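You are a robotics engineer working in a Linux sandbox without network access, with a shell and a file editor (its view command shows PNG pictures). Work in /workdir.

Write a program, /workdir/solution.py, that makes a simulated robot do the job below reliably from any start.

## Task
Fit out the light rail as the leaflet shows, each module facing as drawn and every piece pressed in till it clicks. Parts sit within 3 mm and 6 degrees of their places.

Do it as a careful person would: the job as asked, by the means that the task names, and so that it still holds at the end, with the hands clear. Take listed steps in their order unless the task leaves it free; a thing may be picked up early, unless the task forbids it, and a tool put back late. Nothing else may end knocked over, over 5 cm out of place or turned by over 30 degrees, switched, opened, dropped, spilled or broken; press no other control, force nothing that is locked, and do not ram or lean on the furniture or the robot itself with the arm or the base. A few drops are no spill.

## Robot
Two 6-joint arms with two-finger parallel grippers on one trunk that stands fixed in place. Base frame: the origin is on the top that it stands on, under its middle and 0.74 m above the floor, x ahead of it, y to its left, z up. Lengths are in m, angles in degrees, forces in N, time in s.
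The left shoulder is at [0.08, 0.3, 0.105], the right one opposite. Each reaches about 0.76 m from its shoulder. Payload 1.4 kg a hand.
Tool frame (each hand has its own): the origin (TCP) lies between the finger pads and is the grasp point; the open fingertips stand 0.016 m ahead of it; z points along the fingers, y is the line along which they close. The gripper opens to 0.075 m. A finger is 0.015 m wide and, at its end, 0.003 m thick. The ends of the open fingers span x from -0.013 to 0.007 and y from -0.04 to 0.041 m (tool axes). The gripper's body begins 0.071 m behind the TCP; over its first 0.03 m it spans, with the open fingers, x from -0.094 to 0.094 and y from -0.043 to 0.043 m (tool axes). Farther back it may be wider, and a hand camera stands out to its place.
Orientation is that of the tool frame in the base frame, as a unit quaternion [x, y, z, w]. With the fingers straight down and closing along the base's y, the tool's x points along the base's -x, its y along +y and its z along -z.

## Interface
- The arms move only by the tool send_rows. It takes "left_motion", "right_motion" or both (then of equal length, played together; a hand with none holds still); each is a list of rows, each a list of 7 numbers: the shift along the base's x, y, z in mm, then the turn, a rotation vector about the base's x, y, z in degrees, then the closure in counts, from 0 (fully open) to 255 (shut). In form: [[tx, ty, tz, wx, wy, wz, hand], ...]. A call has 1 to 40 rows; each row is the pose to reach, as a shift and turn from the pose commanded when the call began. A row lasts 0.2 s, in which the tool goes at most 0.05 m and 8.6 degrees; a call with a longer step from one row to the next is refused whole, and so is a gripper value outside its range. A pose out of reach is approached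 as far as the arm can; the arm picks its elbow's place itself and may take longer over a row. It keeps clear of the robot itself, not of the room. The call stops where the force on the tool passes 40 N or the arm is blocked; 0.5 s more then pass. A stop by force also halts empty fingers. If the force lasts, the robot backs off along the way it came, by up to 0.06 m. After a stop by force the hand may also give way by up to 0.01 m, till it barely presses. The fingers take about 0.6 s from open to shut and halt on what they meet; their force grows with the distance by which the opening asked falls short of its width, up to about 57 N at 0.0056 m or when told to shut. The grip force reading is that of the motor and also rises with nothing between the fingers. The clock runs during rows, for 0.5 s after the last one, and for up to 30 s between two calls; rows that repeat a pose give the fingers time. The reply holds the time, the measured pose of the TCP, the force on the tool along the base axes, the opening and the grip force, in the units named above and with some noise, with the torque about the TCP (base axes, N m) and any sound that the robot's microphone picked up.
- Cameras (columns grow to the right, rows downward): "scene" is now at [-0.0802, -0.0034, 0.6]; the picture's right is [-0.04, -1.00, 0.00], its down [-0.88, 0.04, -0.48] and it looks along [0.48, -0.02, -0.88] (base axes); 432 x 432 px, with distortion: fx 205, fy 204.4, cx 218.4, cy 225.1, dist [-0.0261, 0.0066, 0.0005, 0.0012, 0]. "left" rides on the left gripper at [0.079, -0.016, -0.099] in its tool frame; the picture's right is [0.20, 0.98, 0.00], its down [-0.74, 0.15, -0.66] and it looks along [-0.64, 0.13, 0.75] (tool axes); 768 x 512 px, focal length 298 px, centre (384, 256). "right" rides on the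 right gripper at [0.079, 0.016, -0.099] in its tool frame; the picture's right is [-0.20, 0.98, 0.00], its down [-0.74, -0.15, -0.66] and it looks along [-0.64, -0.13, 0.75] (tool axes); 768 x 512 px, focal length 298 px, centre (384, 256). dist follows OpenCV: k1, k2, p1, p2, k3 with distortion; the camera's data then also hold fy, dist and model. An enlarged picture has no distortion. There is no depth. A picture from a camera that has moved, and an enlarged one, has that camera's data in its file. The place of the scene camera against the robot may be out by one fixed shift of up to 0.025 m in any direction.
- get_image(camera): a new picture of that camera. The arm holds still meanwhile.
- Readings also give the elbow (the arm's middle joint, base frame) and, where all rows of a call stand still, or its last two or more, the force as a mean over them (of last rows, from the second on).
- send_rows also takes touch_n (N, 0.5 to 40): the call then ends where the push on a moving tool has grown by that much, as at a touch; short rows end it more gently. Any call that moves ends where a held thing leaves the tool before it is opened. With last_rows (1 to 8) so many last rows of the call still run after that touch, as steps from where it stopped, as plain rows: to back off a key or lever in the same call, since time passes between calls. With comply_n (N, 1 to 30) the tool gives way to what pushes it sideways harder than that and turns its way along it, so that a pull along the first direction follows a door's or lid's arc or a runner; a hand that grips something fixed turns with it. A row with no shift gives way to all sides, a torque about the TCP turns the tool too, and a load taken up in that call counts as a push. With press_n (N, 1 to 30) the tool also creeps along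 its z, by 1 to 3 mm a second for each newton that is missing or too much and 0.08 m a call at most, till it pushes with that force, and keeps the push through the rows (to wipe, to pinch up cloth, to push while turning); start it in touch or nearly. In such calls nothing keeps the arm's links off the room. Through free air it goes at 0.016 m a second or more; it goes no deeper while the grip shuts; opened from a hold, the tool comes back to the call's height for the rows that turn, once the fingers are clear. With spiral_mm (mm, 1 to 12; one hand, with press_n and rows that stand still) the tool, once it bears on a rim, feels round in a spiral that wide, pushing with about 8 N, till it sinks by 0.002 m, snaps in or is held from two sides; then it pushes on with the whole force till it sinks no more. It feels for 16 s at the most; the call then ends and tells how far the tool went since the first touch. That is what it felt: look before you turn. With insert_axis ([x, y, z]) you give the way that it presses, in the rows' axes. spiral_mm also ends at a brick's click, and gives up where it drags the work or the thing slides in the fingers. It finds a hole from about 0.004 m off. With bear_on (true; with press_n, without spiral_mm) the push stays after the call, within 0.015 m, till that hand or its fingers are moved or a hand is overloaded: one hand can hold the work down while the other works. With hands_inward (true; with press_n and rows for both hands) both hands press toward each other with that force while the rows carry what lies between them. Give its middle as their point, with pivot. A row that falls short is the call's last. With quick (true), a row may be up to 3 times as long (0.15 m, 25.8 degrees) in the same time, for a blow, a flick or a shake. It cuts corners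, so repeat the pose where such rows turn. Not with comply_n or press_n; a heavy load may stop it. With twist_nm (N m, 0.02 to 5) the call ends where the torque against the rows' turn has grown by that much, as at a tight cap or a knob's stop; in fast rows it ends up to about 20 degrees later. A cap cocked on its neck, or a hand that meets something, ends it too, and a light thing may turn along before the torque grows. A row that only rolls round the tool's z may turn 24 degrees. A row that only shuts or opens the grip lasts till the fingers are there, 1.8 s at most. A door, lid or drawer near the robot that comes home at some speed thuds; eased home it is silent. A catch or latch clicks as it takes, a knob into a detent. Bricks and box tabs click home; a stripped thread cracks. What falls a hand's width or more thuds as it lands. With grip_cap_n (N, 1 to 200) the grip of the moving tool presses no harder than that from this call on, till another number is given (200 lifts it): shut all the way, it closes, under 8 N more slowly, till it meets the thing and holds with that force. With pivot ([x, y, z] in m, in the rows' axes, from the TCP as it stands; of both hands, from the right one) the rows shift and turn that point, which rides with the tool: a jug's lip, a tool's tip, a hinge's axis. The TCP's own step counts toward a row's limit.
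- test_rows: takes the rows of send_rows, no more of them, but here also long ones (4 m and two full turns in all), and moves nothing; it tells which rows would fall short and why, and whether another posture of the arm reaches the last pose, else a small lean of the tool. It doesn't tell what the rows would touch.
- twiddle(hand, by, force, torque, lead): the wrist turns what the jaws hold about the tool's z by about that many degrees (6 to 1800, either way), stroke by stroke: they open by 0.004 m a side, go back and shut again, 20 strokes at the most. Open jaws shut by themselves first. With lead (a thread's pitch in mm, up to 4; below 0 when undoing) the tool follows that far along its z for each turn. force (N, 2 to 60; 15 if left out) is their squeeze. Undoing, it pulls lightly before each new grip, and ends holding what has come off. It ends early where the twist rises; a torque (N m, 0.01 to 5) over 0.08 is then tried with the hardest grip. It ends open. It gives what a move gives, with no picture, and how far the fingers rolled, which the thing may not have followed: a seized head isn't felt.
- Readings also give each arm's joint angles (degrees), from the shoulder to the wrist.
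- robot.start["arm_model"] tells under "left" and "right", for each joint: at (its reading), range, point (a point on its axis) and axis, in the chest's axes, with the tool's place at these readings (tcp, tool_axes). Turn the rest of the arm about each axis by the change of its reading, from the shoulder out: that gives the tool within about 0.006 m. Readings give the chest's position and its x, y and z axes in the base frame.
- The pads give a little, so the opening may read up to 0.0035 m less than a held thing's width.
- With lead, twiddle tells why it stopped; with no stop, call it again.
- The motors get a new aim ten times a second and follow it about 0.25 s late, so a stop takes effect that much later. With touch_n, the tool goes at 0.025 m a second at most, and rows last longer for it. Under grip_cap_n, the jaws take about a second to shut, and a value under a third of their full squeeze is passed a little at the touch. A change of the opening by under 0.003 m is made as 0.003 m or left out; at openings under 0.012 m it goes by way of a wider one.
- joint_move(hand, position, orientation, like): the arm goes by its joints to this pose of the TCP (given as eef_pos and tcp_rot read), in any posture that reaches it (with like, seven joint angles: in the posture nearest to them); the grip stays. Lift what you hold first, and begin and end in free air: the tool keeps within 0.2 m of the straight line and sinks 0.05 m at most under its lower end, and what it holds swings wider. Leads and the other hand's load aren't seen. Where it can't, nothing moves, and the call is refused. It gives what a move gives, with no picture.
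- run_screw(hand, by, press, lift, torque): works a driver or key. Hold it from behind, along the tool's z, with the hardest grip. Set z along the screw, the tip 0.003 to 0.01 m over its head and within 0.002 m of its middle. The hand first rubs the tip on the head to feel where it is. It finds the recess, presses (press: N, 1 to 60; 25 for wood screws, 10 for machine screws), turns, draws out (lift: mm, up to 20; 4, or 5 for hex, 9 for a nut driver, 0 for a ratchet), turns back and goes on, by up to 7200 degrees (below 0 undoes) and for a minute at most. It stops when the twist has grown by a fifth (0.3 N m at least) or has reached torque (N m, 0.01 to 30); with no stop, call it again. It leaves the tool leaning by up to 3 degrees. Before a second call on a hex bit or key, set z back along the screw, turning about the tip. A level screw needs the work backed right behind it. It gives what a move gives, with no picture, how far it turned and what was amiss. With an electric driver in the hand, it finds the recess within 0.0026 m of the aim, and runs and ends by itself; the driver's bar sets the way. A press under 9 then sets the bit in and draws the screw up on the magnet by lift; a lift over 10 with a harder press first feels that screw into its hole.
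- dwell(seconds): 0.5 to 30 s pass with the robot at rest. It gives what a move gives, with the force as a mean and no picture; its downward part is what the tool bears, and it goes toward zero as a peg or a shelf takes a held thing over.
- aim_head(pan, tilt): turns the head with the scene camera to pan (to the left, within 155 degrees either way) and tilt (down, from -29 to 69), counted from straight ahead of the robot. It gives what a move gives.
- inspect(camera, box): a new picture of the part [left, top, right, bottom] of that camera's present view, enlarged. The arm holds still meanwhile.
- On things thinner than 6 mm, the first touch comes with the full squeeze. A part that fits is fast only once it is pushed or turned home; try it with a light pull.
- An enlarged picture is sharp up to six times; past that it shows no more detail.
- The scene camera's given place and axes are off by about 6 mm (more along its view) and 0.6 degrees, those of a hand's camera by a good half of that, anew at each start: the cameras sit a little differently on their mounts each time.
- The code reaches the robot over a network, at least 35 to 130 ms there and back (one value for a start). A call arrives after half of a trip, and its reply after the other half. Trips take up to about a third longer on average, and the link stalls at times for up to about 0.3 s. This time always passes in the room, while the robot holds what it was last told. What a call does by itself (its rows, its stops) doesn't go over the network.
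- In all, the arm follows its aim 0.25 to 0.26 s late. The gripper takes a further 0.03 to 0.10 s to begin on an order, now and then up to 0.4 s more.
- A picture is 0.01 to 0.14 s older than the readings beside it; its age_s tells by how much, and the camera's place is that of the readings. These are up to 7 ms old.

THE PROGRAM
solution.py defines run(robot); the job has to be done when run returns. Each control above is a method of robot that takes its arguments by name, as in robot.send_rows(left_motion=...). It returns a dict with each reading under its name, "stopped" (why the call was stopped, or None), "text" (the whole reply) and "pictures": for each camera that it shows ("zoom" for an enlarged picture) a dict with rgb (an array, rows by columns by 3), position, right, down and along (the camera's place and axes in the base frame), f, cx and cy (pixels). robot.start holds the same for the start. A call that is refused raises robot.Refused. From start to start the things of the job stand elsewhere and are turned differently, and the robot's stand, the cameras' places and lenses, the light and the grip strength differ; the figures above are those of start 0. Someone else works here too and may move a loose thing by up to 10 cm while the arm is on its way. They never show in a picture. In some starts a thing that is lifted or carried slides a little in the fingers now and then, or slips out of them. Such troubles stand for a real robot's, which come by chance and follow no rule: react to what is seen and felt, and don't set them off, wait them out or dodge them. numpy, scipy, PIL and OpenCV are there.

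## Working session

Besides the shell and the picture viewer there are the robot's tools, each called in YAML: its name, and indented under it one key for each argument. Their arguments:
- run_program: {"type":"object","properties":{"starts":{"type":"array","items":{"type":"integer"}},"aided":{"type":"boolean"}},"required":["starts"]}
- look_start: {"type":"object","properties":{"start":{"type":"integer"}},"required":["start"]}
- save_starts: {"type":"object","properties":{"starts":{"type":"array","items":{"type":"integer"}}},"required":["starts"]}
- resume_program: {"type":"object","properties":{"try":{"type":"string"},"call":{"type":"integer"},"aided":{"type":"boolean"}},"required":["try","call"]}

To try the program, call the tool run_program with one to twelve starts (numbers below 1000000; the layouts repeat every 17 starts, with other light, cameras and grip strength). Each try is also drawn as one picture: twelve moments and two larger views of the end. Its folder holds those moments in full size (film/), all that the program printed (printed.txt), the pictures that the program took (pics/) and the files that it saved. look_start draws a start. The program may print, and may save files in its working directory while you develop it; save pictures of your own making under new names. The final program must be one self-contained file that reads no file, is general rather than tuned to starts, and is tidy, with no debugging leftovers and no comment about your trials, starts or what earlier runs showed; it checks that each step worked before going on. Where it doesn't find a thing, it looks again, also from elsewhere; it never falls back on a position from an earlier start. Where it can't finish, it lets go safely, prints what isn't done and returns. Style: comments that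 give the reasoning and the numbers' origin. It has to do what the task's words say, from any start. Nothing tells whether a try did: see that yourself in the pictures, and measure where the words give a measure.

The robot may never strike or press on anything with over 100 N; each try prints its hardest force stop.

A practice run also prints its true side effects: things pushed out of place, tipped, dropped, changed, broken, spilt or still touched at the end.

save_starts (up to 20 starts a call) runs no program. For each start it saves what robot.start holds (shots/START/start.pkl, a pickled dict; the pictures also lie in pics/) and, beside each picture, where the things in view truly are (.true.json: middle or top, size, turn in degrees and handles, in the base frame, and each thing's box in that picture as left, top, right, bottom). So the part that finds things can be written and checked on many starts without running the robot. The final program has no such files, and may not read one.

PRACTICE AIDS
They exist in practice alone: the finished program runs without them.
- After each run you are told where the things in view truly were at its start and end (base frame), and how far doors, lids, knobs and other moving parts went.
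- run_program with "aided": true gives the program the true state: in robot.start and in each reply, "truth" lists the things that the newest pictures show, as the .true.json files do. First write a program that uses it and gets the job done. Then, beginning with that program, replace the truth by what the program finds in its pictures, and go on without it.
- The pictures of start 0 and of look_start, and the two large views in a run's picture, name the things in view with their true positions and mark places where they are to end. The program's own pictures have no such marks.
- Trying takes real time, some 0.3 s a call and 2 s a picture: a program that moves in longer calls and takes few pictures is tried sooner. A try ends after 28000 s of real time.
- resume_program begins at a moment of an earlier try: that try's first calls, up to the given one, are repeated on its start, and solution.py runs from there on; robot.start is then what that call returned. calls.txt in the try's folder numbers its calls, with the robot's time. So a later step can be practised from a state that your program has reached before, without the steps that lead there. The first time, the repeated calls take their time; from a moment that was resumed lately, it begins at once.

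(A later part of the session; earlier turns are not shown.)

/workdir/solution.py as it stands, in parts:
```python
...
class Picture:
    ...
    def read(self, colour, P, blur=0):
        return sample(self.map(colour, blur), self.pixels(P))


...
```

```bash
cd /workdir && cp solution.py bak/final_b.py && python -c "import ast;ast.parse(open('solution.py').read())" && sed -n 1,620p solution.py
```

```text
"""Fits out the light rail: the feed, five light modules and two end caps, as the leaflet shows.

1. The head's camera surveys the bench for the leaflet, the rail and the parts. Each hand's camera
   then looks at the rail, which shows how far that arm's readings are off, and the yellow arrow is
   sought, which tells the rail's ends apart.
2. For each part in the leaflet's order, a close look tells which way round it lies. A planner picks
   an arm and a grasp, with stops on the bench where the part has to be turned or handed over.
3. Every take and every insertion is steered by the hand's camera, which measures the part against
   the fingers and against the rail. The push then grows till the part is heard to snap in.
4. A step that fails is tried again in another way. A part that has been moved or has slipped out
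   of the fingers is sought anew, however it lies.

Lengths are in metres, angles in degrees unless they are in a rotation vector, forces in newtons.
"""

import contextlib
import copy
import itertools

import cv2
import numpy as np
from scipy.linalg import block_diag
from scipy.spatial.transform import Rotation

# ------------------------------------------------------------------ poses
# A pose is a 4 x 4 matrix. Most helpers also take stacks of them.

X, Y, Z = np.eye(3)
CORNERS = np.array([(x, y, z) for x in (-1, 1) for y in (-1, 1) for z in (-1, 1)])


def turn(axis, degrees):
    """Rotation matrices about the axis with this index."""
    a = np.radians(degrees)
    R = np.zeros(np.shape(a) + (3, 3))
    i, j = (axis + 1) % 3, (axis + 2) % 3
    R[..., axis, axis] = 1
    R[..., i, i] = R[..., j, j] = np.cos(a)
    R[..., j, i] = np.sin(a)
    R[..., i, j] = -np.sin(a)
    return R


def pose(R=np.eye(3), t=(0, 0, 0)):
    T = np.zeros(np.broadcast_shapes(np.shape(R)[:-2], np.shape(t)[:-1]) + (4, 4))
    T[..., :3, :3], T[..., :3, 3], T[..., 3, 3] = R, t, 1
    return T


def shift(x=0.0, y=0.0, z=0.0):
    return pose(t=(x, y, z))


def flat(x, y, yaw):
    """A pose on the bench top."""
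    return pose(turn(2, yaw), np.stack(np.broadcast_arrays(x, y, 0.0), -1))


def inv(T):
    Rt = np.swapaxes(T[..., :3, :3], -1, -2)
    return pose(Rt, -(Rt @ T[..., :3, 3:])[..., 0])


def apply(T, P):
    """Points P carried by the pose T, or by each pose of a stack."""
    t = T[..., None, :3, 3] if T.ndim > 2 else T[:3, 3]
    return np.asarray(P) @ np.swapaxes(T[..., :3, :3], -1, -2) + t


def nudge(x):
    """The pose for six numbers: a shift (m) and a rotation vector (rad)."""
    x = np.asarray(x, float)
    return pose(Rotation.from_rotvec(x[..., 3:]).as_matrix(), x[..., :3])


def gap(A, B):
    """The six numbers that lead from pose A to pose B, in A's axes."""
    T = inv(A) @ B
    return np.concatenate([T[..., :3, 3], Rotation.from_matrix(T[..., :3, :3]).as_rotvec()], -1)


def spread(mm, degrees):
    """Standard deviations for such six numbers."""
    return np.r_[np.broadcast_to(mm, 3) / 1000, np.radians(np.broadcast_to(degrees, 3))]


def variance(mm, degrees):
    return np.diag(spread(mm, degrees) ** 2)


def heading(v):
    return np.degrees(np.arctan2(v[..., 1], v[..., 0]))


def norm(v):
    return np.linalg.norm(v, axis=-1)


def unit(v):
    return v / (norm(v)[..., None] + 1e-12)


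def ramp(x, zero, one):
    return np.clip((x - zero) / (one - zero), 0, 1)


def line(a, b, n):
    """The middles of n equal pieces of the line from a to b."""
    t = (np.arange(n)[:, None] + 0.5) / n
    return np.array(a) * (1 - t) + np.array(b) * t


# ------------------------------------------------------------------ the arm
# Lengths and limits are those of robot.start["arm_model"], written out so that the inverse has a
# closed form. Joints, the same for both arms: swing, shoulder, elbow, wrist pitch, wrist side, roll.

SIDE = {"left": 1, "right": -1}
SHOULDER = np.array([0.02, 0, 0.105])
UPPER_ARM = 0.264
FOREARM = np.array([0.245, 0, 0.06])
WRIST_LINK = 0.074
WRIST_TO_TCP = np.array([0.044, 0, 0.1663])
# A degree inside the stops. The elbow is straight at 14, near which the robot loses its way.
LOWEST = np.array([-147, -87, 21, -87, -87, -117.0])
HIGHEST = np.array([147, 117, 174, 87, 87, 117.0])
DOWN = np.diag([-1.0, 1, -1])
FEET = {side: shift(0.06, 0.3 * sign) for side, sign in SIDE.items()}       # under the swing axes


def arm_frames(foot, q):
    """Poses of the upper arm, the forearm, the wrist link, the wrist and the tool."""
    q = np.asarray(q, float)
    upper = foot @ pose(turn(2, q[..., 0])) @ pose(turn(1, q[..., 1]), SHOULDER)
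    fore = upper @ pose(turn(1, q[..., 2] - 90), UPPER_ARM * Z)
    link = fore @ pose(turn(1, q[..., 3] - 90), FOREARM)
    wrist = link @ pose(turn(0, q[..., 4]), -WRIST_LINK * Z)
    tool = wrist @ pose(turn(2, q[..., 5]) @ DOWN) @ pose(t=WRIST_TO_TCP)
    return upper, fore, link, wrist, tool


def forward(foot, q):
    return arm_frames(foot, q)[-1]


def inverse(foot, T, least_elbow=None):
    """Joint angles, elbow up, for tool poses; not a number where a pose is too far. Given a least
    angle for the elbow, the arm instead points there and falls short."""
    T = inv(foot) @ T
    w = T[..., :3, 3] - T[..., :3, :3] @ WRIST_TO_TCP
    swing = heading(w)
    R = turn(2, -swing) @ T[..., :3, :3]
    aside = np.degrees(np.arcsin(np.clip(R[..., 1, 2], -1, 1)))
    pitch = np.degrees(np.arctan2(-R[..., 0, 2], -R[..., 2, 2]))
    roll = heading((turn(0, -aside) @ turn(1, -pitch) @ R @ DOWN)[..., 0])
    out = norm(w[..., :2]) - SHOULDER[0] + WRIST_LINK * np.sin(np.radians(pitch))
    up = w[..., 2] - SHOULDER[2] + WRIST_LINK * np.cos(np.radians(pitch))
    a, b = UPPER_ARM, norm(FOREARM)
    cosine = (out ** 2 + up ** 2 - a * a - b * b) / (2 * a * b)
    bend, straight = np.arccos(np.clip(cosine, -1, 1)), np.arctan2(FOREARM[2], FOREARM[0])
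    if least_elbow is None:
        bend = np.where(cosine < 1, bend, np.nan)
    else:
        bend = np.maximum(bend, np.radians(least_elbow) - straight)
    shoulder = np.degrees(np.arctan2(out, up) - np.arctan2(b * np.sin(bend), a + b * np.cos(bend)))
    elbow = np.degrees(bend + straight)
    return np.stack([swing, shoulder, elbow, pitch + 180 - shoulder - elbow, aside, roll], -1)


# ------------------------------------------------------------------ the things
# Sizes are measured in close-up pictures, with a module's 58 x 40 mm as the scale.
# A part's frame is at the middle of its body: x along the rail, toward a module's button or the
# feed's lamps, and z up as it sits in the rail. The rail's frame is on the bench under its middle,
# x from the feed's end to the other end; the yellow arrow is then on the wall at -y.

MODULE = np.array([0.029, 0.020, 0.013])          # half sizes
CAP = np.array([0.011, 0.020, 0.0155])
ROUNDING = 0.0018
BUTTON_X, BUTTON_HEIGHT = 0.0145, 0.005
PITCH = 0.062                                     # 58 mm, 1 mm of play and a divider of 3 mm
DIVIDERS = np.r_[-0.212, PITCH * np.arange(-3, 4), 0.212]
RAIL_END, WALL_IN, WALL_OUT = 0.2135, 0.0205, 0.0232
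FLOOR, COPPER_TOP, DIVIDER_TOP, WALL_TOP = 0.007, 0.0074, 0.0126, 0.016
SCREWS = [np.array([x, y, 0.006]) for x in (-0.124, 0.124) for y in (-0.033, 0.033)]
LABEL = np.array([[-0.181, -WALL_OUT, 0.002], [-0.153, -WALL_OUT, 0.0125]])
# The leaflet's frame is under the middle of its stand; the board faces -y and leans back.
BOARD_FOOT, BOARD_TOP, BOARD_HALF = np.array([0, -0.0965, 0]), np.array([0, 0.045, 0.265]), 0.21

# What the leaflet shows, in the order of its steps: name, colour, slot counted from the arrow's
# end. The feed's socket and every display are toward that end; the caps' ribs are up.
BUILD = [("feed module", "grey", 1), ("green module", "green", 2), ("red module", "red", 3),
         ("white module", "white", 4), ("yellow module", "yellow", 5),
         ("purple module", "purple", 6), ("first end cap", "dark", 0),
         ("second end cap", "dark", 7)]


class Edges:
    """Points on the edges that a thing shows: where, the way along the edge, the way out of the
    colour that it bounds, how deep that colour is, and whether the edge is part of the outline."""

    def __init__(self):
        self.rows = []

    def add(self, points, along, out, colour, depth, outline=False, weight=1.0):
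        self.rows += [(p, along, out, colour, depth, outline, weight) for p in points]

    def box(self, half, eye, colour, least_steepness):
        """The outline of a rounded box: the rays from the eye graze the rounding of some edges.
        Faces count only if the sine of the angle from which they are seen is at least so much."""
        core = half - ROUNDING
        for k, along in enumerate(np.eye(3)):
            across = np.eye(3)[[k - 1, k - 2]]
            for signs in ((1, 1), (1, -1), (-1, 1), (-1, -1)):
                middle = core * (signs @ across)
                out = unit(np.cross(along, middle - eye))
                out *= np.sign(out @ middle)
                if np.all(across @ out * signs >= 0) and max(across @ unit(eye - middle) * signs) > least_steepness:
                    ends = middle + np.outer([-1, 1], along) * (core[k] - 0.001)
                    self.add(line(*ends, round(core[k] / 0.0015)) + ROUNDING * out,
                             along, out, colour, 0.003, outline=True)

    def rectangle(self, x0, x1, y, z, eye, outward, colour, depth):
        """Seen from under 30 degrees, its far end runs into the outline."""
        for x, s in ((x0, -1), (x1, 1)):
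            if s * eye[0] > 1.7 * (z - eye[2]):
                self.add(line((x, 0.001 - y, z), (x, y - 0.001, z), 8), Y, X * s * outward, colour, depth)
            self.add(line((x0 + 0.001, s * y, z), (x1 - 0.001, s * y, z), 9), X, Y * s * outward,
                     colour, depth)

    def arc(self, centre, radius, towards, half_angle, outward, colour, depth, n=14):
        for out in turn(2, towards + np.linspace(-half_angle, half_angle, n))[:, :, 0]:
            self.add([centre + radius * out], np.array([-out[1], out[0], 0]), out * outward,
                     colour, depth)

    def include(self, other, T, weight):
        R = T[:3, :3]
        self.rows += [(R @ p + T[:3, 3], R @ along, R @ out, colour, depth, False, w * weight)
                      for p, along, out, colour, depth, _, w in other.rows]

    def table(self):
        names = ("at", "along", "out", "colour", "depth", "outline", "weight")
        return {name: np.array(column) for name, column in zip(names, zip(*self.rows))}


class Part:
    """A module or an end cap."""

    def __init__(self, name, colour, slot):
        self.name, self.colour, self.slot = name, colour, slot
        self.is_cap = colour == "dark"
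        self.half = CAP if self.is_cap else MODULE
        self.usual_face = ON_END[0] if self.is_cap else UPRIGHT       # how it lies at first
        self.spot = None          # where it lies on the bench, while it does and is found
        self.last_seen = 0.3 * X  # where to begin a search for it
        self.sought = False       # whether there has been a search since it was last seen
        self.way_known = False    # whether its top has been seen well enough to tell which way round it is
        self.failures = []        # side and tool pose of each vain try to take, lay or seat it
        self.in_rail = None       # pose in the rail's frame, once it is there

    def seat(self):
        """Its place in the rail's frame."""
        return shift(DIVIDERS[self.slot:self.slot + 2].mean(), 0, FLOOR + self.half[2])

    def edges(self, eye):
        """What shows of it from a point in its own frame. At under 12 degrees, its top doesn't."""
        e, top = Edges(), self.half[2]
        # A cap shines when seen at a slant, so on the bench any drab colour will do for it. In a hand it
        # has drab things behind it, and its faces that are seen from under 17 degrees are left out.
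        held = isinstance(self.spot, Hold)
        loose = self.in_rail is None and not held
        e.box(self.half, eye, "drab" if self.is_cap and loose else self.colour, 0.3 if self.is_cap and held else -1)
        steepness = (eye[2] - top) / norm(eye)
        if self.is_cap or steepness < 0.2:
            return e
        if self.colour == "grey":
            e.rectangle(-0.025, 0.025, 0.015, top, eye, -1, "light", 0.002)       # the dark label
            e.rectangle(-0.021, -0.0028, 0.0085, top, eye, 1, "white", 0.001)     # the socket's frame
        else:
            # The display's digits are red too, but from under 30 degrees glare hides them and its darkness.
            face = "light" if self.colour == "red" else self.colour
            e.rectangle(-0.0254, -0.0015, 0.009, top, eye, -1, face if steepness > 0.5 else self.colour, 0.002)
            near = heading(eye - BUTTON_X * X)
            e.arc(np.array([BUTTON_X, 0, top]), 0.0117, near, 80, -1, face, 0.0012)
            if self.colour != "white":
                e.arc(np.array([BUTTON_X, 0, top + BUTTON_HEIGHT]), 0.01, near + 180, 95, 1,
                      "white", 0.003)
        return e

    def screens(self, T):
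        """Boxes with which a thing hides some of its own edges: here, one inside the round button."""
        return [(T, half * [0.85, 0.85, 1]) for T, half in self.boxes(T)[1:]]

    def boxes(self, T):
        """The space that it fills, as pairs of a pose and half sizes."""
        if self.colour in ("dark", "grey"):
            return [(T, self.half)]
        button = T @ shift(BUTTON_X, 0, self.half[2] + BUTTON_HEIGHT / 2)
        return [(T, self.half), (button, np.array([0.0105, 0.0105, BUTTON_HEIGHT / 2]))]

    def balls(self, T):
        """Its corners, edges and faces as balls."""
        grid = np.mgrid[-1:2, -1:2, -1:2].reshape(3, -1).T
        return balls(apply(T, (self.half - 0.004) * grid), 0.005)

    def lowest(self, R):
        """How far it reaches below its middle when turned by R."""
        return np.abs(R[..., 2, :]) @ (self.half - ROUNDING) + ROUNDING

    def resting(self, face, x, y, yaw):
        """Poses on the bench; face turns the part so that the wanted side is up."""
        return flat(x, y, yaw) @ pose(face, self.lowest(face) * Z)

    def laid_flat(self, T):
        """The resting pose that is nearest to this one."""
        face = max((UPRIGHT, *ON_END, *ON_SIDE, OVERTURNED), key=lambda face: face[2] @ T[2, :3])
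        R = T[:3, :3] @ face.T
        return self.resting(face, *T[:2, 3], heading(R[:, 0] + np.cross(R[:, 1], Z)))


UPRIGHT = np.eye(3)
ON_END = [turn(1, -90), turn(1, 90)]
ON_SIDE = [turn(0, 90), turn(0, -90)]
OVERTURNED = turn(0, 180)
FLIPS = [np.eye(4)] + [pose(turn(axis, 180)) for axis in range(3)]      # these leave a box's shape alone


class Rail:
    """The rail, with the parts that are in it so far."""
    name, colour = "rail", None

    def __init__(self, parts):
        self.parts, self.spot = parts, None

    def fitted(self):
        return [p for p in self.parts if p.in_rail is not None]

    def edges(self, eye):
        e, taken = Edges(), [p.slot for p in self.fitted()]
        for slot in range(8):
            if slot in taken:
                continue
            a, b = DIVIDERS[slot:slot + 2]
            # The floor mirrors a divider, so its foot is a less sure edge than its top.
            for x, s in ((a + 0.0015, 1), (b - 0.0015, -1)):
                z, weight = (COPPER_TOP, 0.6) if s * (eye[0] - x) > 0 else (DIVIDER_TOP, 1.0)
                e.add(line((x, -0.017, z), (x, 0.017, z), 12), Y, X * s, "shade", 0.0015,
                      weight=weight)
            if 0 < slot < 7:
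                for y, s in ((-0.009, -1), (-0.004, 1), (0.004, -1), (0.009, 1)):
                    e.add(line((a + 0.007, y, COPPER_TOP), (b - 0.007, y, COPPER_TOP), 6), X, Y * s,
                          "copper", 0.002)
        for s in (-1, 1):
            e.add(line((-0.21, s * WALL_OUT, WALL_TOP), (0.21, s * WALL_OUT, WALL_TOP), 60), X,
                  Y * s, "white", 0.0012, outline=True)
            for y in (-0.0218, 0.0218):
                e.add([(s * RAIL_END, y, WALL_TOP)], Y, X * s, "white", 0.003, outline=True)
        for screw in SCREWS:
            e.arc(screw, 0.0034, 0, 162, 1, "white", 0.0017, n=10)
        for p in self.fitted():
            e.include(p.edges(apply(inv(p.in_rail), eye)), p.in_rail, 0.5)
        return e

    def screens(self, T):
        half = np.array([RAIL_END, (WALL_OUT - WALL_IN) / 2, WALL_TOP / 2])
        walls = [(T @ shift(0, s * (WALL_IN + half[1]), half[2]), half) for s in (-1, 1)]
        return walls + [(T @ p.in_rail, p.half - 0.0008) for p in self.fitted()]

    def boxes(self, T):
        body = (T @ shift(z=WALL_TOP / 2), np.array([RAIL_END, WALL_OUT, WALL_TOP / 2]))
        feet = [(T @ shift(x, 0, 0.003), np.array([0.01, 0.043, 0.003])) for x in (-0.124, 0.124)]
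        return [body] + feet


class Leaflet:
    """The leaflet on its stand, which the arms have to keep clear of."""
    name, colour = "leaflet", None
    up = BOARD_TOP - BOARD_FOOT
    board = pose(turn(0, -heading(up[[2, 1]])), (BOARD_FOOT + BOARD_TOP) / 2)

    def __init__(self):
        self.spot = None

    def edges(self, eye):
        e = Edges()
        for s, middle in ((-1, BOARD_FOOT), (1, BOARD_TOP)):
            across = s * BOARD_HALF * X
            e.add(line(middle - across, middle + across, 40), X, s * unit(self.up), "pale", 0.005)
            e.add(line(BOARD_FOOT + across, BOARD_TOP + across, 30), unit(self.up), s * X, "pale", 0.005)
            e.add(line(BOARD_FOOT + across, across - BOARD_FOOT, 20), Y, s * X, "pale", 0.005)
        e.add(line(-BOARD_HALF * X, BOARD_HALF * X, 40) - BOARD_FOOT, X, Y, "pale", 0.005)
        return e

    def screens(self, T):
        return self.boxes(T, BOARD_HALF)[:1]

    def boxes(self, T, reach=BOARD_HALF + 0.012):
        """The board, and the stand behind it as steps under the board. Seen end on, its place along
        its length is some 12 mm in doubt, so its ends are given that much more room."""
        boxes = [(T @ self.board, np.array([reach, 0.004, norm(self.up) / 2]))]
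        for share in (0.05, 0.45, 0.85):
            _, front, top = BOARD_FOOT + share * self.up
            half = np.array([reach, (-BOARD_FOOT[1] - front) / 2, top / 2])
            boxes.append((T @ shift(0, front + half[1], half[2]), half))
        return boxes


# ------------------------------------------------------------------ the robot's own shape
# Taken from pictures of the hand and the trunk. A finger is a wedge; each of its sections gives
# z, the least and the greatest x, and the thickness, in the tool's frame.

TIP = 0.016
FINGER = np.array([[TIP, -0.006, 0.006, 0.003], [0.0, -0.017, 0.007, 0.006],
                   [-0.025, -0.042, 0.008, 0.013], [-0.049, -0.088, 0.009, 0.026],
                   [-0.062, -0.094, 0.009, 0.030]])
PALM = np.array([[x, y, z] for x in (-0.094, 0.009) for y in (-0.047, 0.047)
                 for z in (-0.062, -0.085)])
FULL_OPENING = 0.075


class Fingers:
    """The outline of the fingers' ends as the hand's camera has it, fitted to many pictures."""
    name, colour = "fingers", None

    def __init__(self, opening):
        self.opening = opening

    def edges(self, eye):
        e = Edges()
        for ends, out, n in (([(5.9, 3.2, 14), (6.9, 6.7, -10)], Y, 12),       # the back
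                             ([(5.9, 0.5, 16.2), (5.9, 2, 16.2)], Z, 2),       # the tip
                             ([(4.4, 0, 16), (-5, 0, 16)], Z, 6),              # the pad's end
                             ([(-8.7, 0, 12), (-21.9, 0, -4)], -X, 8)):        # its slanted side
            for mirror in ([1, 1, 1], [1, -1, 1]):
                a, b = (np.array(ends) / 1000 + self.opening / 2 * Y) * mirror
                e.add(line(a, b, n), unit(b - a), out * mirror, "dark", 0.0012)
        return e

    def screens(self, T):
        return []


def balls(points, radius):
    return np.c_[points, np.full(len(points), radius)]


def placed(T, some):
    radii = np.broadcast_to(some[:, 3:], T.shape[:-2] + (len(some), 1))
    return np.concatenate([apply(T, some[:, :3]), radii], -1)


def hand_balls(side, opening):
    """The hand as balls (x, y, z, radius) in the tool's frame: fingers first, then its bulk."""
    fingers = []
    for z in (0.0145, 0.009, 0.002, -0.008, -0.02, -0.035, -0.056):
        low, high, thick = (np.interp(-z, -FINGER[:, 0], FINGER[:, k]) for k in (1, 2, 3))
        radius = min(thick / 2, 0.008)
        for x in np.linspace(low + radius, high - radius, 3):
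            fingers += [(x, s * (opening / 2 + thick - radius), z, radius) for s in (-1, 1)]
    y = -0.018 * SIDE[side]
    bulk = [balls([(x, y, -0.076) for x in (-0.082, -0.044, -0.006) for y in (-0.034, 0, 0.034)],
                  0.015),
            balls(line((-0.044, 0, -0.085), (-0.044, 0, -0.19), 3), 0.034),
            balls(line((-0.015, 0, -0.115), (0.08, y, -0.11), 4), 0.009),
            balls([(0.088, y, -0.11)], 0.017)]
    return np.array(fingers), np.vstack(bulk)


LINK_BALLS = [balls(line((0, 0, 0.02), (0, 0, 0.24), 10), 0.029 + 0.011 * np.linspace(-1, 1, 10) ** 2),
              np.vstack([balls([(0, 0, 0), (0.02, 0, 0.05)], 0.055),
                         balls(line((0.04, 0, 0.06), (0.27, 0, 0.06), 5), 0.043)]),
              balls([(0.04, 0, -0.03), (0.045, 0, -0.074), (0.075, 0, -0.074)], 0.037)]
TRUNK_BALLS = np.vstack([balls([(0, 0, 0.012)], 0.058), balls([(0, 0, 0.07)], 0.045),
                         balls(line((0, 0, 0.09), (-0.16, 0, 0.56), 16), 0.026)])
FOOT_BALLS = balls(line((0, 0, 0), (0.015, 0, 0.13), 3), 0.052)
FOOT_PLATE = np.array([0.04, 0.102, 0.008])
FOOT_GUARD = np.array([0.033, 0.11, 0.064])       # the robot itself keeps its hands out of this box


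# ------------------------------------------------------------------ seeing
# Colours are told by ratios, which brightness and a mild colour cast leave alone. Each map goes
# from 0 to 1. Upright faces mirror the blue bench, so the neutral colours allow some blue; glare
# pales the others, so they go by hue.

def blueness(r, b):
    return (b - r) / (b + r + 20)


def tinge(r, g, b):
    """How far toward green or purple a colour is: up to 0.03 on grey, and 0.4 on those modules."""
    return abs(g - np.clip(g, np.minimum(r, b), np.maximum(r, b))) / (g + 30)


COLOURS = {
    "bench": lambda r, g, b: (ramp(blueness(r, b), 0.25, 0.42) * ramp(g / (r + 5), 1.0, 1.3)
                              * ramp(b / (g + 5), 0.95, 1.15)),
    "copper": lambda r, g, b: (ramp(blueness(r, b), -0.18, -0.35) * ramp(g / (r + 5), 0.3, 0.42)
                               * ramp(g / (r + 5), 0.87, 0.77)),
    "white": lambda r, g, b: (ramp(np.minimum(r, b), 60, 140) * ramp(g / (r + 5), 0.75, 0.85)
                              * ramp(blueness(r, b), 0.35, 0.2)),
    "warm": lambda r, g, b: ramp(blueness(r, b), 0.05, -0.15),
    "dark": lambda r, g, b: ramp(np.maximum(r, g), 115, 80) * ramp(abs(blueness(r, b)), 0.42, 0.25),
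    "shade": lambda r, g, b: ramp(np.maximum(r, g), 190, 60) * ramp(abs(blueness(r, b)), 0.42, 0.25),
    "drab": lambda r, g, b: ramp(np.maximum(r, g), 200, 160) * ramp(abs(blueness(r, b)), 0.42, 0.25),
    "grey": lambda r, g, b: (ramp(abs(blueness(r, b)), 0.35, 0.2) * ramp(tinge(r, g, b), 0.16, 0.08)
                             * ramp(g, 30, 60) * ramp(g, 225, 185)),
    "red": lambda r, g, b: (ramp((r - np.maximum(g, b)) / (r + 30), 0.14, 0.28)
                            * ramp((g - b) / (abs(r - b) + 5), 0.34, 0.26)),
    "green": lambda r, g, b: ramp((g - np.maximum(r, b)) / (g + 30), 0.045, 0.15),
    "yellow": lambda r, g, b: ramp(blueness(r, b), -0.2, -0.38) * ramp(g / (r + 5), 0.62, 0.72),
    "purple": lambda r, g, b: (ramp((r - g) / (r + 30), 0.0, 0.1)
                               * ramp((b - g) / (b + 30), 0.04, 0.17)),
    "pale": lambda r, g, b: np.minimum(r, b) / 200,
    "light": lambda r, g, b: np.minimum(np.maximum(r, g) / 150, 1),
}
NEUTRAL = ("white", "grey", "dark")       # parts of these colours can be taken for each other at a glance


def sample(image, uv, outside=np.nan):
    """The image at the pixels uv. OpenCV wants them as a table with short rows."""
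    n = uv.size // 2
    table = np.zeros((n // 256 + 1, 256, 2), np.float32)
    table.reshape(-1, 2)[:n] = uv.reshape(-1, 2)
    out = cv2.remap(image, table, None, cv2.INTER_LINEAR, borderMode=cv2.BORDER_CONSTANT,
                    borderValue=(outside,) * 3)
    return out.reshape(-1, *image.shape[2:])[:n].reshape(uv.shape[:-1] + image.shape[2:])


class Picture:
    """An undistorted picture, the pose T of its camera, where the robot hides the view and where
    the rail is."""

    def __init__(self, data):
        rgb = data["rgb"].astype(np.float32)
        # Exposures differ by a quarter either way, so the bench's blue is brought to its usual 150.
        few = rgb[::6, ::6]
        blues = np.r_[few[COLOURS["bench"](*cv2.split(few)) > 0.8][:, 2], [150] * 200]
        self.rgb = rgb * np.float32(np.clip(150 / np.percentile(blues, 60), 0.8, 1.25))
        self.f, self.centre = data["f"], np.array([data["cx"], data["cy"]]) - 0.5
        axes = Rotation.from_matrix(np.c_[data["right"], data["down"], data["along"]])
        self.T = pose(axes.as_matrix(), data["position"])
        self.hidden, self.rail = np.zeros((2, *self.rgb.shape[:2]), np.float32)
        self.maps = {}

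    @property
    def eye(self):
        return self.T[:3, 3]

    def pixels(self, P):
        C = (P - self.eye) @ self.T[:3, :3]
        return np.clip(self.centre + self.f * C[..., :2] / np.maximum(C[..., 2:], 1e-3), -9e3, 9e3)

    def hide_hull(self, P, margin):
        hull = cv2.convexHull(self.pixels(P).astype(np.int32))
        cv2.fillConvexPoly(self.hidden, hull, 1)
        cv2.polylines(self.hidden, [hull], True, 1, max(1, round(2 * margin * self.f)))

    def fill_box(self, mask, T, half):
        """Marks the pixels of a box, or of as much of it as lies in front of the camera."""
        P = apply(T, half * np.mgrid[-1:1:5j, -1:1:5j, -1:1:5j].reshape(3, -1).T)
        P = P[unit(P - self.eye) @ self.T[:3, 2] > 0.15]
        if len(P):
            cv2.fillConvexPoly(mask, cv2.convexHull(self.pixels(P).astype(np.int32)), 1)

    def covered(self, boxes):
        mask = np.zeros_like(self.hidden)
        for T, half in boxes:
            self.fill_box(mask, T, half + 0.003)
        return mask

    def hide_balls(self, some, margin):
        for ball in some:
            way = ball[:3] - self.eye
            if unit(way) @ self.T[:3, 2] > 0.45:
                a = unit(np.cross(way, self.T[:3, 0]))
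                rim = turn(2, np.arange(0, 360, 30))[:, :2, 0] @ [a, np.cross(unit(way), a)]
                self.hide_hull(ball[:3] + rim * (ball[3] + margin), 0)

    def hide_hand(self, tool, opening):
        for s in (-1, 1):
            rings = [[(x, s * (opening / 2 + y), z) for x in (low, high) for y in (0, thick)]
                     for z, low, high, thick in FINGER]
            for a, b in zip(rings, rings[1:]):
                self.hide_hull(apply(tool, a + b), 0.01)
        self.hide_hull(apply(tool, PALM), 0.015)

    def map(self, colour, blur=0):
        """How much each pixel is of this colour; not a number where the robot hides it."""
        if (colour, blur) not in self.maps:
            m = COLOURS[colour](*cv2.split(cv2.GaussianBlur(self.rgb, (0, 0), 0.7)))
            m = cv2.GaussianBlur(m, (0, 0), blur) if blur else m
            self.maps[colour, blur] = np.where(self.hidden > 0, np.nan, m).astype(np.float32)
        return self.maps[colour, blur]

    def read(self, colour, P, blur=0):
        return sample(self.map(colour, blur), self.pixels(P))


def behind(P, eye, boxes):
    """Which of the points P some box hides from the eye. A box doesn't hide its own surface."""
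    hit = np.zeros(len(P), bool)
    for T, half in boxes:
        start, way = apply(inv(T), eye), (P - eye) @ T[:3, :3] + 1e-12
        a, b = (-half - start) / way, (half - start) / way
        enter, leave = np.minimum(a, b).max(1), np.maximum(a, b).min(1)
        hit |= ((leave - enter) * norm(way) > 0.0015) & (enter < 1 - 0.002 / norm(way)) & (leave > 0)
    return hit


def visible_edges(thing, T, picture, blockers):
    """The table of a thing's edges at the pose T, but for those that these boxes or it itself hide."""
    edges = thing.edges(apply(inv(T), picture.eye)).table()
    P = apply(T, edges["at"])
    keep = ~behind(P, picture.eye, blockers + thing.screens(T))
    # Against the white rail, a light outline is lost, and a dark one shows only by its darkness.
    against_rail = edges["outline"] & (sample(picture.rail, picture.pixels(P), 0) > 0)
    if thing.colour in ("white", "grey"):
        keep &= ~against_rail
    elif thing.colour == "dark":
        edges["colour"][against_rail] = "dark"
        if isinstance(thing.spot, Hold):        # the dark dividers would be taken for its long edges
            keep &= ~(against_rail & (edges["along"][:, 1] != 0))
```

run_program:
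  starts: [308,309,310,311,312,313,314,315,316]

```text
start 308: the program ran to its end; ended at 626 s after 408 calls; force stops 0; side effects: none; picture: runs/059_start308/film.png
truly, at the start (base frame, m): feed module middle [0.229, -0.478, 0.013], turned -153.0 degrees; green light module middle [0.32, -0.471, 0.016], turned 71.0 degrees; red light module middle [0.362, 0.109, 0.016], turned 67.0 degrees; white light module middle [0.374, -0.58, 0.016], turned 20.0 degrees; yellow light module middle [0.14, 0.194, 0.016], turned 161.0 degrees; purple light module middle [0.322, 0.264, 0.016], turned -103.0 degrees; end cap middle [0.336, -0.162, 0.011], turned 106.0 degrees; end cap middle [0.137, -0.412, 0.011], turned 58.0 degrees; light rail leaflet middle [0.546, -0.245, 0.133], turned -88.0 degrees
truly, at the end (base frame, m): feed module middle [0.235, 0.005, 0.021], turned -90.0 degrees; green light module middle [0.235, -0.057, 0.024], turned -90.0 degrees; red light module middle [0.235, -0.119, 0.024], turned -90.0 degrees; white light module middle [0.235, -0.181, 0.024], turned -90.0 degrees; yellow light module middle [0.235, -0.243, 0.024], turned -90.0 degrees; purple light module middle [0.235, -0.305, 0.024], turned -90.0 degrees; end cap middle [0.235, 0.049, 0.023], turned -90.0 degrees; end cap middle [0.235, -0.349, 0.024], turned 89.0 degrees
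All eight parts have snapped into the rail.

start 309: the program ran to its end; ended at 887 s after 594 calls; force stops 0; side effects: none; picture: runs/059_start309/film.png
truly, at the start (base frame, m): feed module middle [0.221, -0.075, 0.013], turned 144.0 degrees; green light module middle [0.114, -0.143, 0.016], turned 109.0 degrees; red light module middle [0.523, 0.716, 0.016], turned 74.0 degrees; white light module middle [0.372, 0.04, 0.016], turned -74.0 degrees; yellow light module middle [0.532, 0.546, 0.016], turned -177.0 degrees; purple light module middle [0.329, 0.332, 0.016], turned -91.0 degrees; end cap middle [0.422, 0.15, 0.011], turned 101.0 degrees; end cap middle [0.178, 0.014, 0.011], turned -70.0 degrees; light rail leaflet middle [0.633, -0.029, 0.133], turned -130.0 degrees
truly, at the end (base frame, m): feed module middle [0.488, 0.368, 0.021], turned -135.0 degrees; green light module middle [0.444, 0.323, 0.024], turned -135.0 degrees; red light module middle [0.4, 0.28, 0.024], turned -135.0 degrees; white light module middle [0.356, 0.236, 0.024], turned -135.0 degrees; yellow light module middle [0.313, 0.192, 0.024], turned -135.0 degrees; purple light module middle [0.269, 0.149, 0.024], turned -135.0 degrees; end cap middle [0.238, 0.117, 0.023], turned -135.0 degrees; end cap middle [0.519, 0.398, 0.023], turned -135.0 degrees
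Setback: the left arm stopped: stopped in row 6 (left hand): the held thing left the tool; the commanded pose is now the measured one
Setback: the left arm stopped: stopped in row 6 (left hand): the held thing left the tool; the commanded pose is now the measured one
Setback: the left arm stopped: stopped in row 11 (left hand): the held thing left the tool; the commanded pose is now the measured one
Setback: the right arm stopped: stopped in row 22 (right hand): the held thing left the tool; the commanded pose is now the measured one
Setback: the left arm stopped: stopped in row 6 (left hand): the held thing left the tool; the commanded pose is now the measured one
All eight parts have snapped into the rail.

start 310: the program ran to its end; ended at 704 s after 474 calls; force stops 0; side effects: none; picture: runs/059_start310/film.png
truly, at the start (base frame, m): feed module middle [0.084, 0.081, 0.013], turned -5.0 degrees; green light module middle [0.115, -0.139, 0.016], turned 0.0 degrees; red light module middle [0.415, 0.193, 0.016], turned -24.0 degrees; white light module middle [0.177, -0.237, 0.016], turned -155.0 degrees; yellow light module middle [0.207, 0.16, 0.016], turned -145.0 degrees; purple light module middle [0.278, 0.08, 0.016], turned -144.0 degrees; end cap middle [0.211, -0.013, 0.011], turned -108.0 degrees; end cap middle [0.034, -0.087, 0.011], turned -97.0 degrees; light rail leaflet middle [0.538, -0.045, 0.133], turned -117.0 degrees
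truly, at the end (base frame, m): feed module middle [0.346, 0.226, 0.021], turned -135.0 degrees; green light module middle [0.303, 0.182, 0.024], turned -135.0 degrees; red light module middle [0.258, 0.138, 0.024], turned -135.0 degrees; white light module middle [0.215, 0.094, 0.024], turned -135.0 degrees; yellow light module middle [0.171, 0.051, 0.024], turned -135.0 degrees; purple light module middle [0.127, 0.007, 0.024], turned -135.0 degrees; end cap middle [0.377, 0.257, 0.023], turned -135.0 degrees; end cap middle [0.096, -0.024, 0.023], turned -135.0 degrees
All eight parts have snapped into the rail.

start 311: the program ran to its end; ended at 606 s after 411 calls; force stops 1, the hardest at 40 N; side effects: none; picture: runs/059_start311/film.png
truly, at the start (base frame, m): feed module middle [0.247, -0.16, 0.013], turned -131.0 degrees; green light module middle [-0.044, 0.149, 0.016], turned 101.0 degrees; red light module middle [0.245, 0.269, 0.016], turned -80.0 degrees; white light module middle [0.331, 0.13, 0.016], turned 131.0 degrees; yellow light module middle [0.625, 0.195, 0.016], turned 10.0 degrees; purple light module middle [0.453, 0.044, 0.016], turned 79.0 degrees; end cap middle [0.494, 0.481, 0.011], turned 106.0 degrees; end cap middle [0.307, 0.024, 0.011], turned 138.0 degrees; light rail leaflet middle [0.536, -0.091, 0.133], turned -135.0 degrees
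truly, at the end (base frame, m): feed module middle [0.417, 0.297, 0.021], turned -135.0 degrees; green light module middle [0.374, 0.253, 0.024], turned -135.0 degrees; red light module middle [0.329, 0.209, 0.024], turned -135.0 degrees; white light module middle [0.286, 0.165, 0.024], turned -135.0 degrees; yellow light module middle [0.242, 0.121, 0.024], turned -135.0 degrees; purple light module middle [0.198, 0.077, 0.024], turned -135.0 degrees; end cap middle [0.167, 0.047, 0.023], turned 45.0 degrees; end cap middle [0.449, 0.328, 0.023], turned -135.0 degrees
All eight parts have snapped into the rail.

start 312: the program ran to its end; ended at 624 s after 428 calls; force stops 0; side effects: none; picture: runs/059_start312/film.png
truly, at the start (base frame, m): feed module middle [0.38, -0.286, 0.013], turned 92.0 degrees; green light module middle [0.166, -0.496, 0.016], turned -6.0 degrees; red light module middle [0.297, -0.072, 0.016], turned -149.0 degrees; white light module middle [0.327, -0.496, 0.016], turned -45.0 degrees; yellow light module middle [0.21, 0.16, 0.016], turned -138.0 degrees; purple light module middle [0.166, -0.016, 0.016], turned -125.0 degrees; end cap middle [0.294, -0.22, 0.011], turned -12.0 degrees; end cap middle [0.339, 0.043, 0.011], turned 103.0 degrees; light rail leaflet middle [0.572, -0.056, 0.133], turned -97.0 degrees
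truly, at the end (base frame, m): feed module middle [0.235, 0.055, 0.021], turned -90.0 degrees; green light module middle [0.235, -0.007, 0.024], turned -90.0 degrees; red light module middle [0.235, -0.069, 0.024], turned -90.0 degrees; white light module middle [0.235, -0.131, 0.024], turned -90.0 degrees; yellow light module middle [0.235, -0.193, 0.024], turned -90.0 degrees; purple light module middle [0.235, -0.255, 0.024], turned -90.0 degrees; end cap middle [0.235, -0.299, 0.023], turned 90.0 degrees; end cap middle [0.235, 0.099, 0.023], turned -90.0 degrees
Setback: the right arm stopped: stopped in row 20 (right hand): the held thing left the tool; the commanded pose is now the measured one
All eight parts have snapped into the rail.

start 313: the program ran to its end; ended at 701 s after 441 calls; force stops 1, the hardest at 40 N; side effects: none; picture: runs/059_start313/film.png
truly, at the start (base frame, m): feed module middle [0.377, 0.07, 0.013], turned -37.0 degrees; green light module middle [0.119, -0.053, 0.016], turned 170.0 degrees; red light module middle [0.082, -0.456, 0.016], turned -164.0 degrees; white light module middle [0.162, 0.126, 0.016], turned 167.0 degrees; yellow light module middle [0.233, -0.612, 0.016], turned 68.0 degrees; purple light module middle [0.002, -0.596, 0.016], turned 141.0 degrees; end cap middle [0.306, -0.291, 0.011], turned 109.0 degrees; end cap middle [0.402, -0.116, 0.011], turned 115.0 degrees
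truly, at the end (base frame, m): feed module middle [0.215, -0.405, 0.021], turned 90.0 degrees; green light module middle [0.215, -0.343, 0.024], turned 90.0 degrees; red light module middle [0.215, -0.281, 0.024], turned 90.0 degrees; white light module middle [0.215, -0.219, 0.024], turned 90.0 degrees; yellow light module middle [0.215, -0.157, 0.024], turned 90.0 degrees; purple light module middle [0.215, -0.095, 0.024], turned 90.0 degrees; end cap middle [0.215, -0.449, 0.023], turned 90.0 degrees; end cap middle [0.215, -0.051, 0.023], turned -90.0 degrees
Setback: the first end cap isn't where it was
All eight parts have snapped into the rail.

start 314: the program ran to its end; ended at 736 s after 510 calls; force stops 0; side effects: none; picture: runs/059_start314/film.png
truly, at the start (base frame, m): feed module middle [0.175, 0.062, 0.013], turned -19.0 degrees; green light module middle [0.382, 0.015, 0.016], turned -122.0 degrees; red light module middle [0.46, 0.418, 0.016], turned -138.0 degrees; white light module middle [0.438, 0.225, 0.016], turned 101.0 degrees; yellow light module middle [0.675, 0.348, 0.016], turned 93.0 degrees; purple light module middle [0.284, 0.317, 0.016], turned -77.0 degrees; end cap middle [0.544, 0.288, 0.011], turned 117.0 degrees; end cap middle [0.565, 0.2, 0.011], turned 90.0 degrees; light rail leaflet middle [0.634, -0.018, 0.133], turned -138.0 degrees
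truly, at the end (base frame, m): feed module middle [0.488, 0.367, 0.021], turned -135.0 degrees; green light module middle [0.444, 0.324, 0.024], turned -135.0 degrees; red light module middle [0.4, 0.28, 0.024], turned -135.0 degrees; white light module middle [0.357, 0.236, 0.024], turned -135.0 degrees; yellow light module middle [0.313, 0.192, 0.024], turned -135.0 degrees; purple light module middle [0.269, 0.149, 0.024], turned -135.0 degrees; end cap middle [0.238, 0.118, 0.023], turned 45.0 degrees; end cap middle [0.519, 0.398, 0.023], turned -135.0 degrees
Setback: the right arm stopped: stopped in row 6 (right hand): the held thing left the tool; the commanded pose is now the measured one
Setback: the left arm stopped: stopped in row 4 (left hand): the held thing left the tool; the commanded pose is now the measured one
All eight parts have snapped into the rail.

start 315: the program ran to its end; ended at 676 s after 487 calls; force stops 0; side effects: none; picture: runs/059_start315/film.png
truly, at the start (base frame, m): feed module middle [0.264, 0.038, 0.013], turned -30.0 degrees; green light module middle [0.337, -0.062, 0.016], turned 143.0 degrees; red light module middle [0.624, 0.449, 0.016], turned -159.0 degrees; white light module middle [0.056, 0.109, 0.016], turned 73.0 degrees; yellow light module middle [0.598, 0.669, 0.016], turned -44.0 degrees; purple light module middle [0.348, 0.328, 0.016], turned 144.0 degrees; end cap middle [0.425, 0.413, 0.011], turned -54.0 degrees; end cap middle [0.525, 0.278, 0.011], turned -93.0 degrees; light rail leaflet middle [0.645, 0.064, 0.133], turned -154.0 degrees
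truly, at the end (base frame, m): feed module middle [0.488, 0.367, 0.021], turned -135.0 degrees; green light module middle [0.444, 0.324, 0.024], turned -135.0 degrees; red light module middle [0.4, 0.28, 0.024], turned -135.0 degrees; white light module middle [0.357, 0.236, 0.024], turned -135.0 degrees; yellow light module middle [0.313, 0.192, 0.024], turned -135.0 degrees; purple light module middle [0.269, 0.149, 0.024], turned -135.0 degrees; end cap middle [0.238, 0.117, 0.023], turned -135.0 degrees; end cap middle [0.519, 0.399, 0.023], turned -135.0 degrees
Setback: the second end cap isn't where it was
All eight parts have snapped into the rail.

start 316: the program ran to its end; ended at 872 s after 550 calls; force stops 0; side effects: none; picture: runs/059_start316/film.png
truly, at the start (base frame, m): feed module middle [0.188, -0.633, 0.013], turned -72.0 degrees; green light module middle [0.346, -0.623, 0.016], turned -26.0 degrees; red light module middle [0.376, -0.205, 0.016], turned -92.0 degrees; white light module middle [0.184, -0.366, 0.016], turned 92.0 degrees; yellow light module middle [0.312, 0.091, 0.016], turned 138.0 degrees; purple light module middle [0.223, 0.154, 0.016], turned -103.0 degrees; end cap middle [0.409, -0.063, 0.011], turned -121.0 degrees; end cap middle [0.372, -0.324, 0.011], turned -158.0 degrees; light rail leaflet middle [0.592, -0.27, 0.133], turned -86.0 degrees
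truly, at the end (base frame, m): feed module middle [0.235, -0.045, 0.021], turned -90.0 degrees; green light module middle [0.235, -0.107, 0.024], turned -90.0 degrees; red light module middle [0.235, -0.169, 0.024], turned -90.0 degrees; white light module middle [0.235, -0.231, 0.024], turned -90.0 degrees; yellow light module middle [0.235, -0.293, 0.024], turned -90.0 degrees; purple light module middle [0.235, -0.355, 0.024], turned -90.0 degrees; end cap middle [0.235, -0.001, 0.023], turned 90.0 degrees; end cap middle [0.235, -0.399, 0.023], turned -90.0 degrees
Setback: the first end cap isn't where it was
Setback: the first end cap isn't where it was
All eight parts have snapped into the rail.
```

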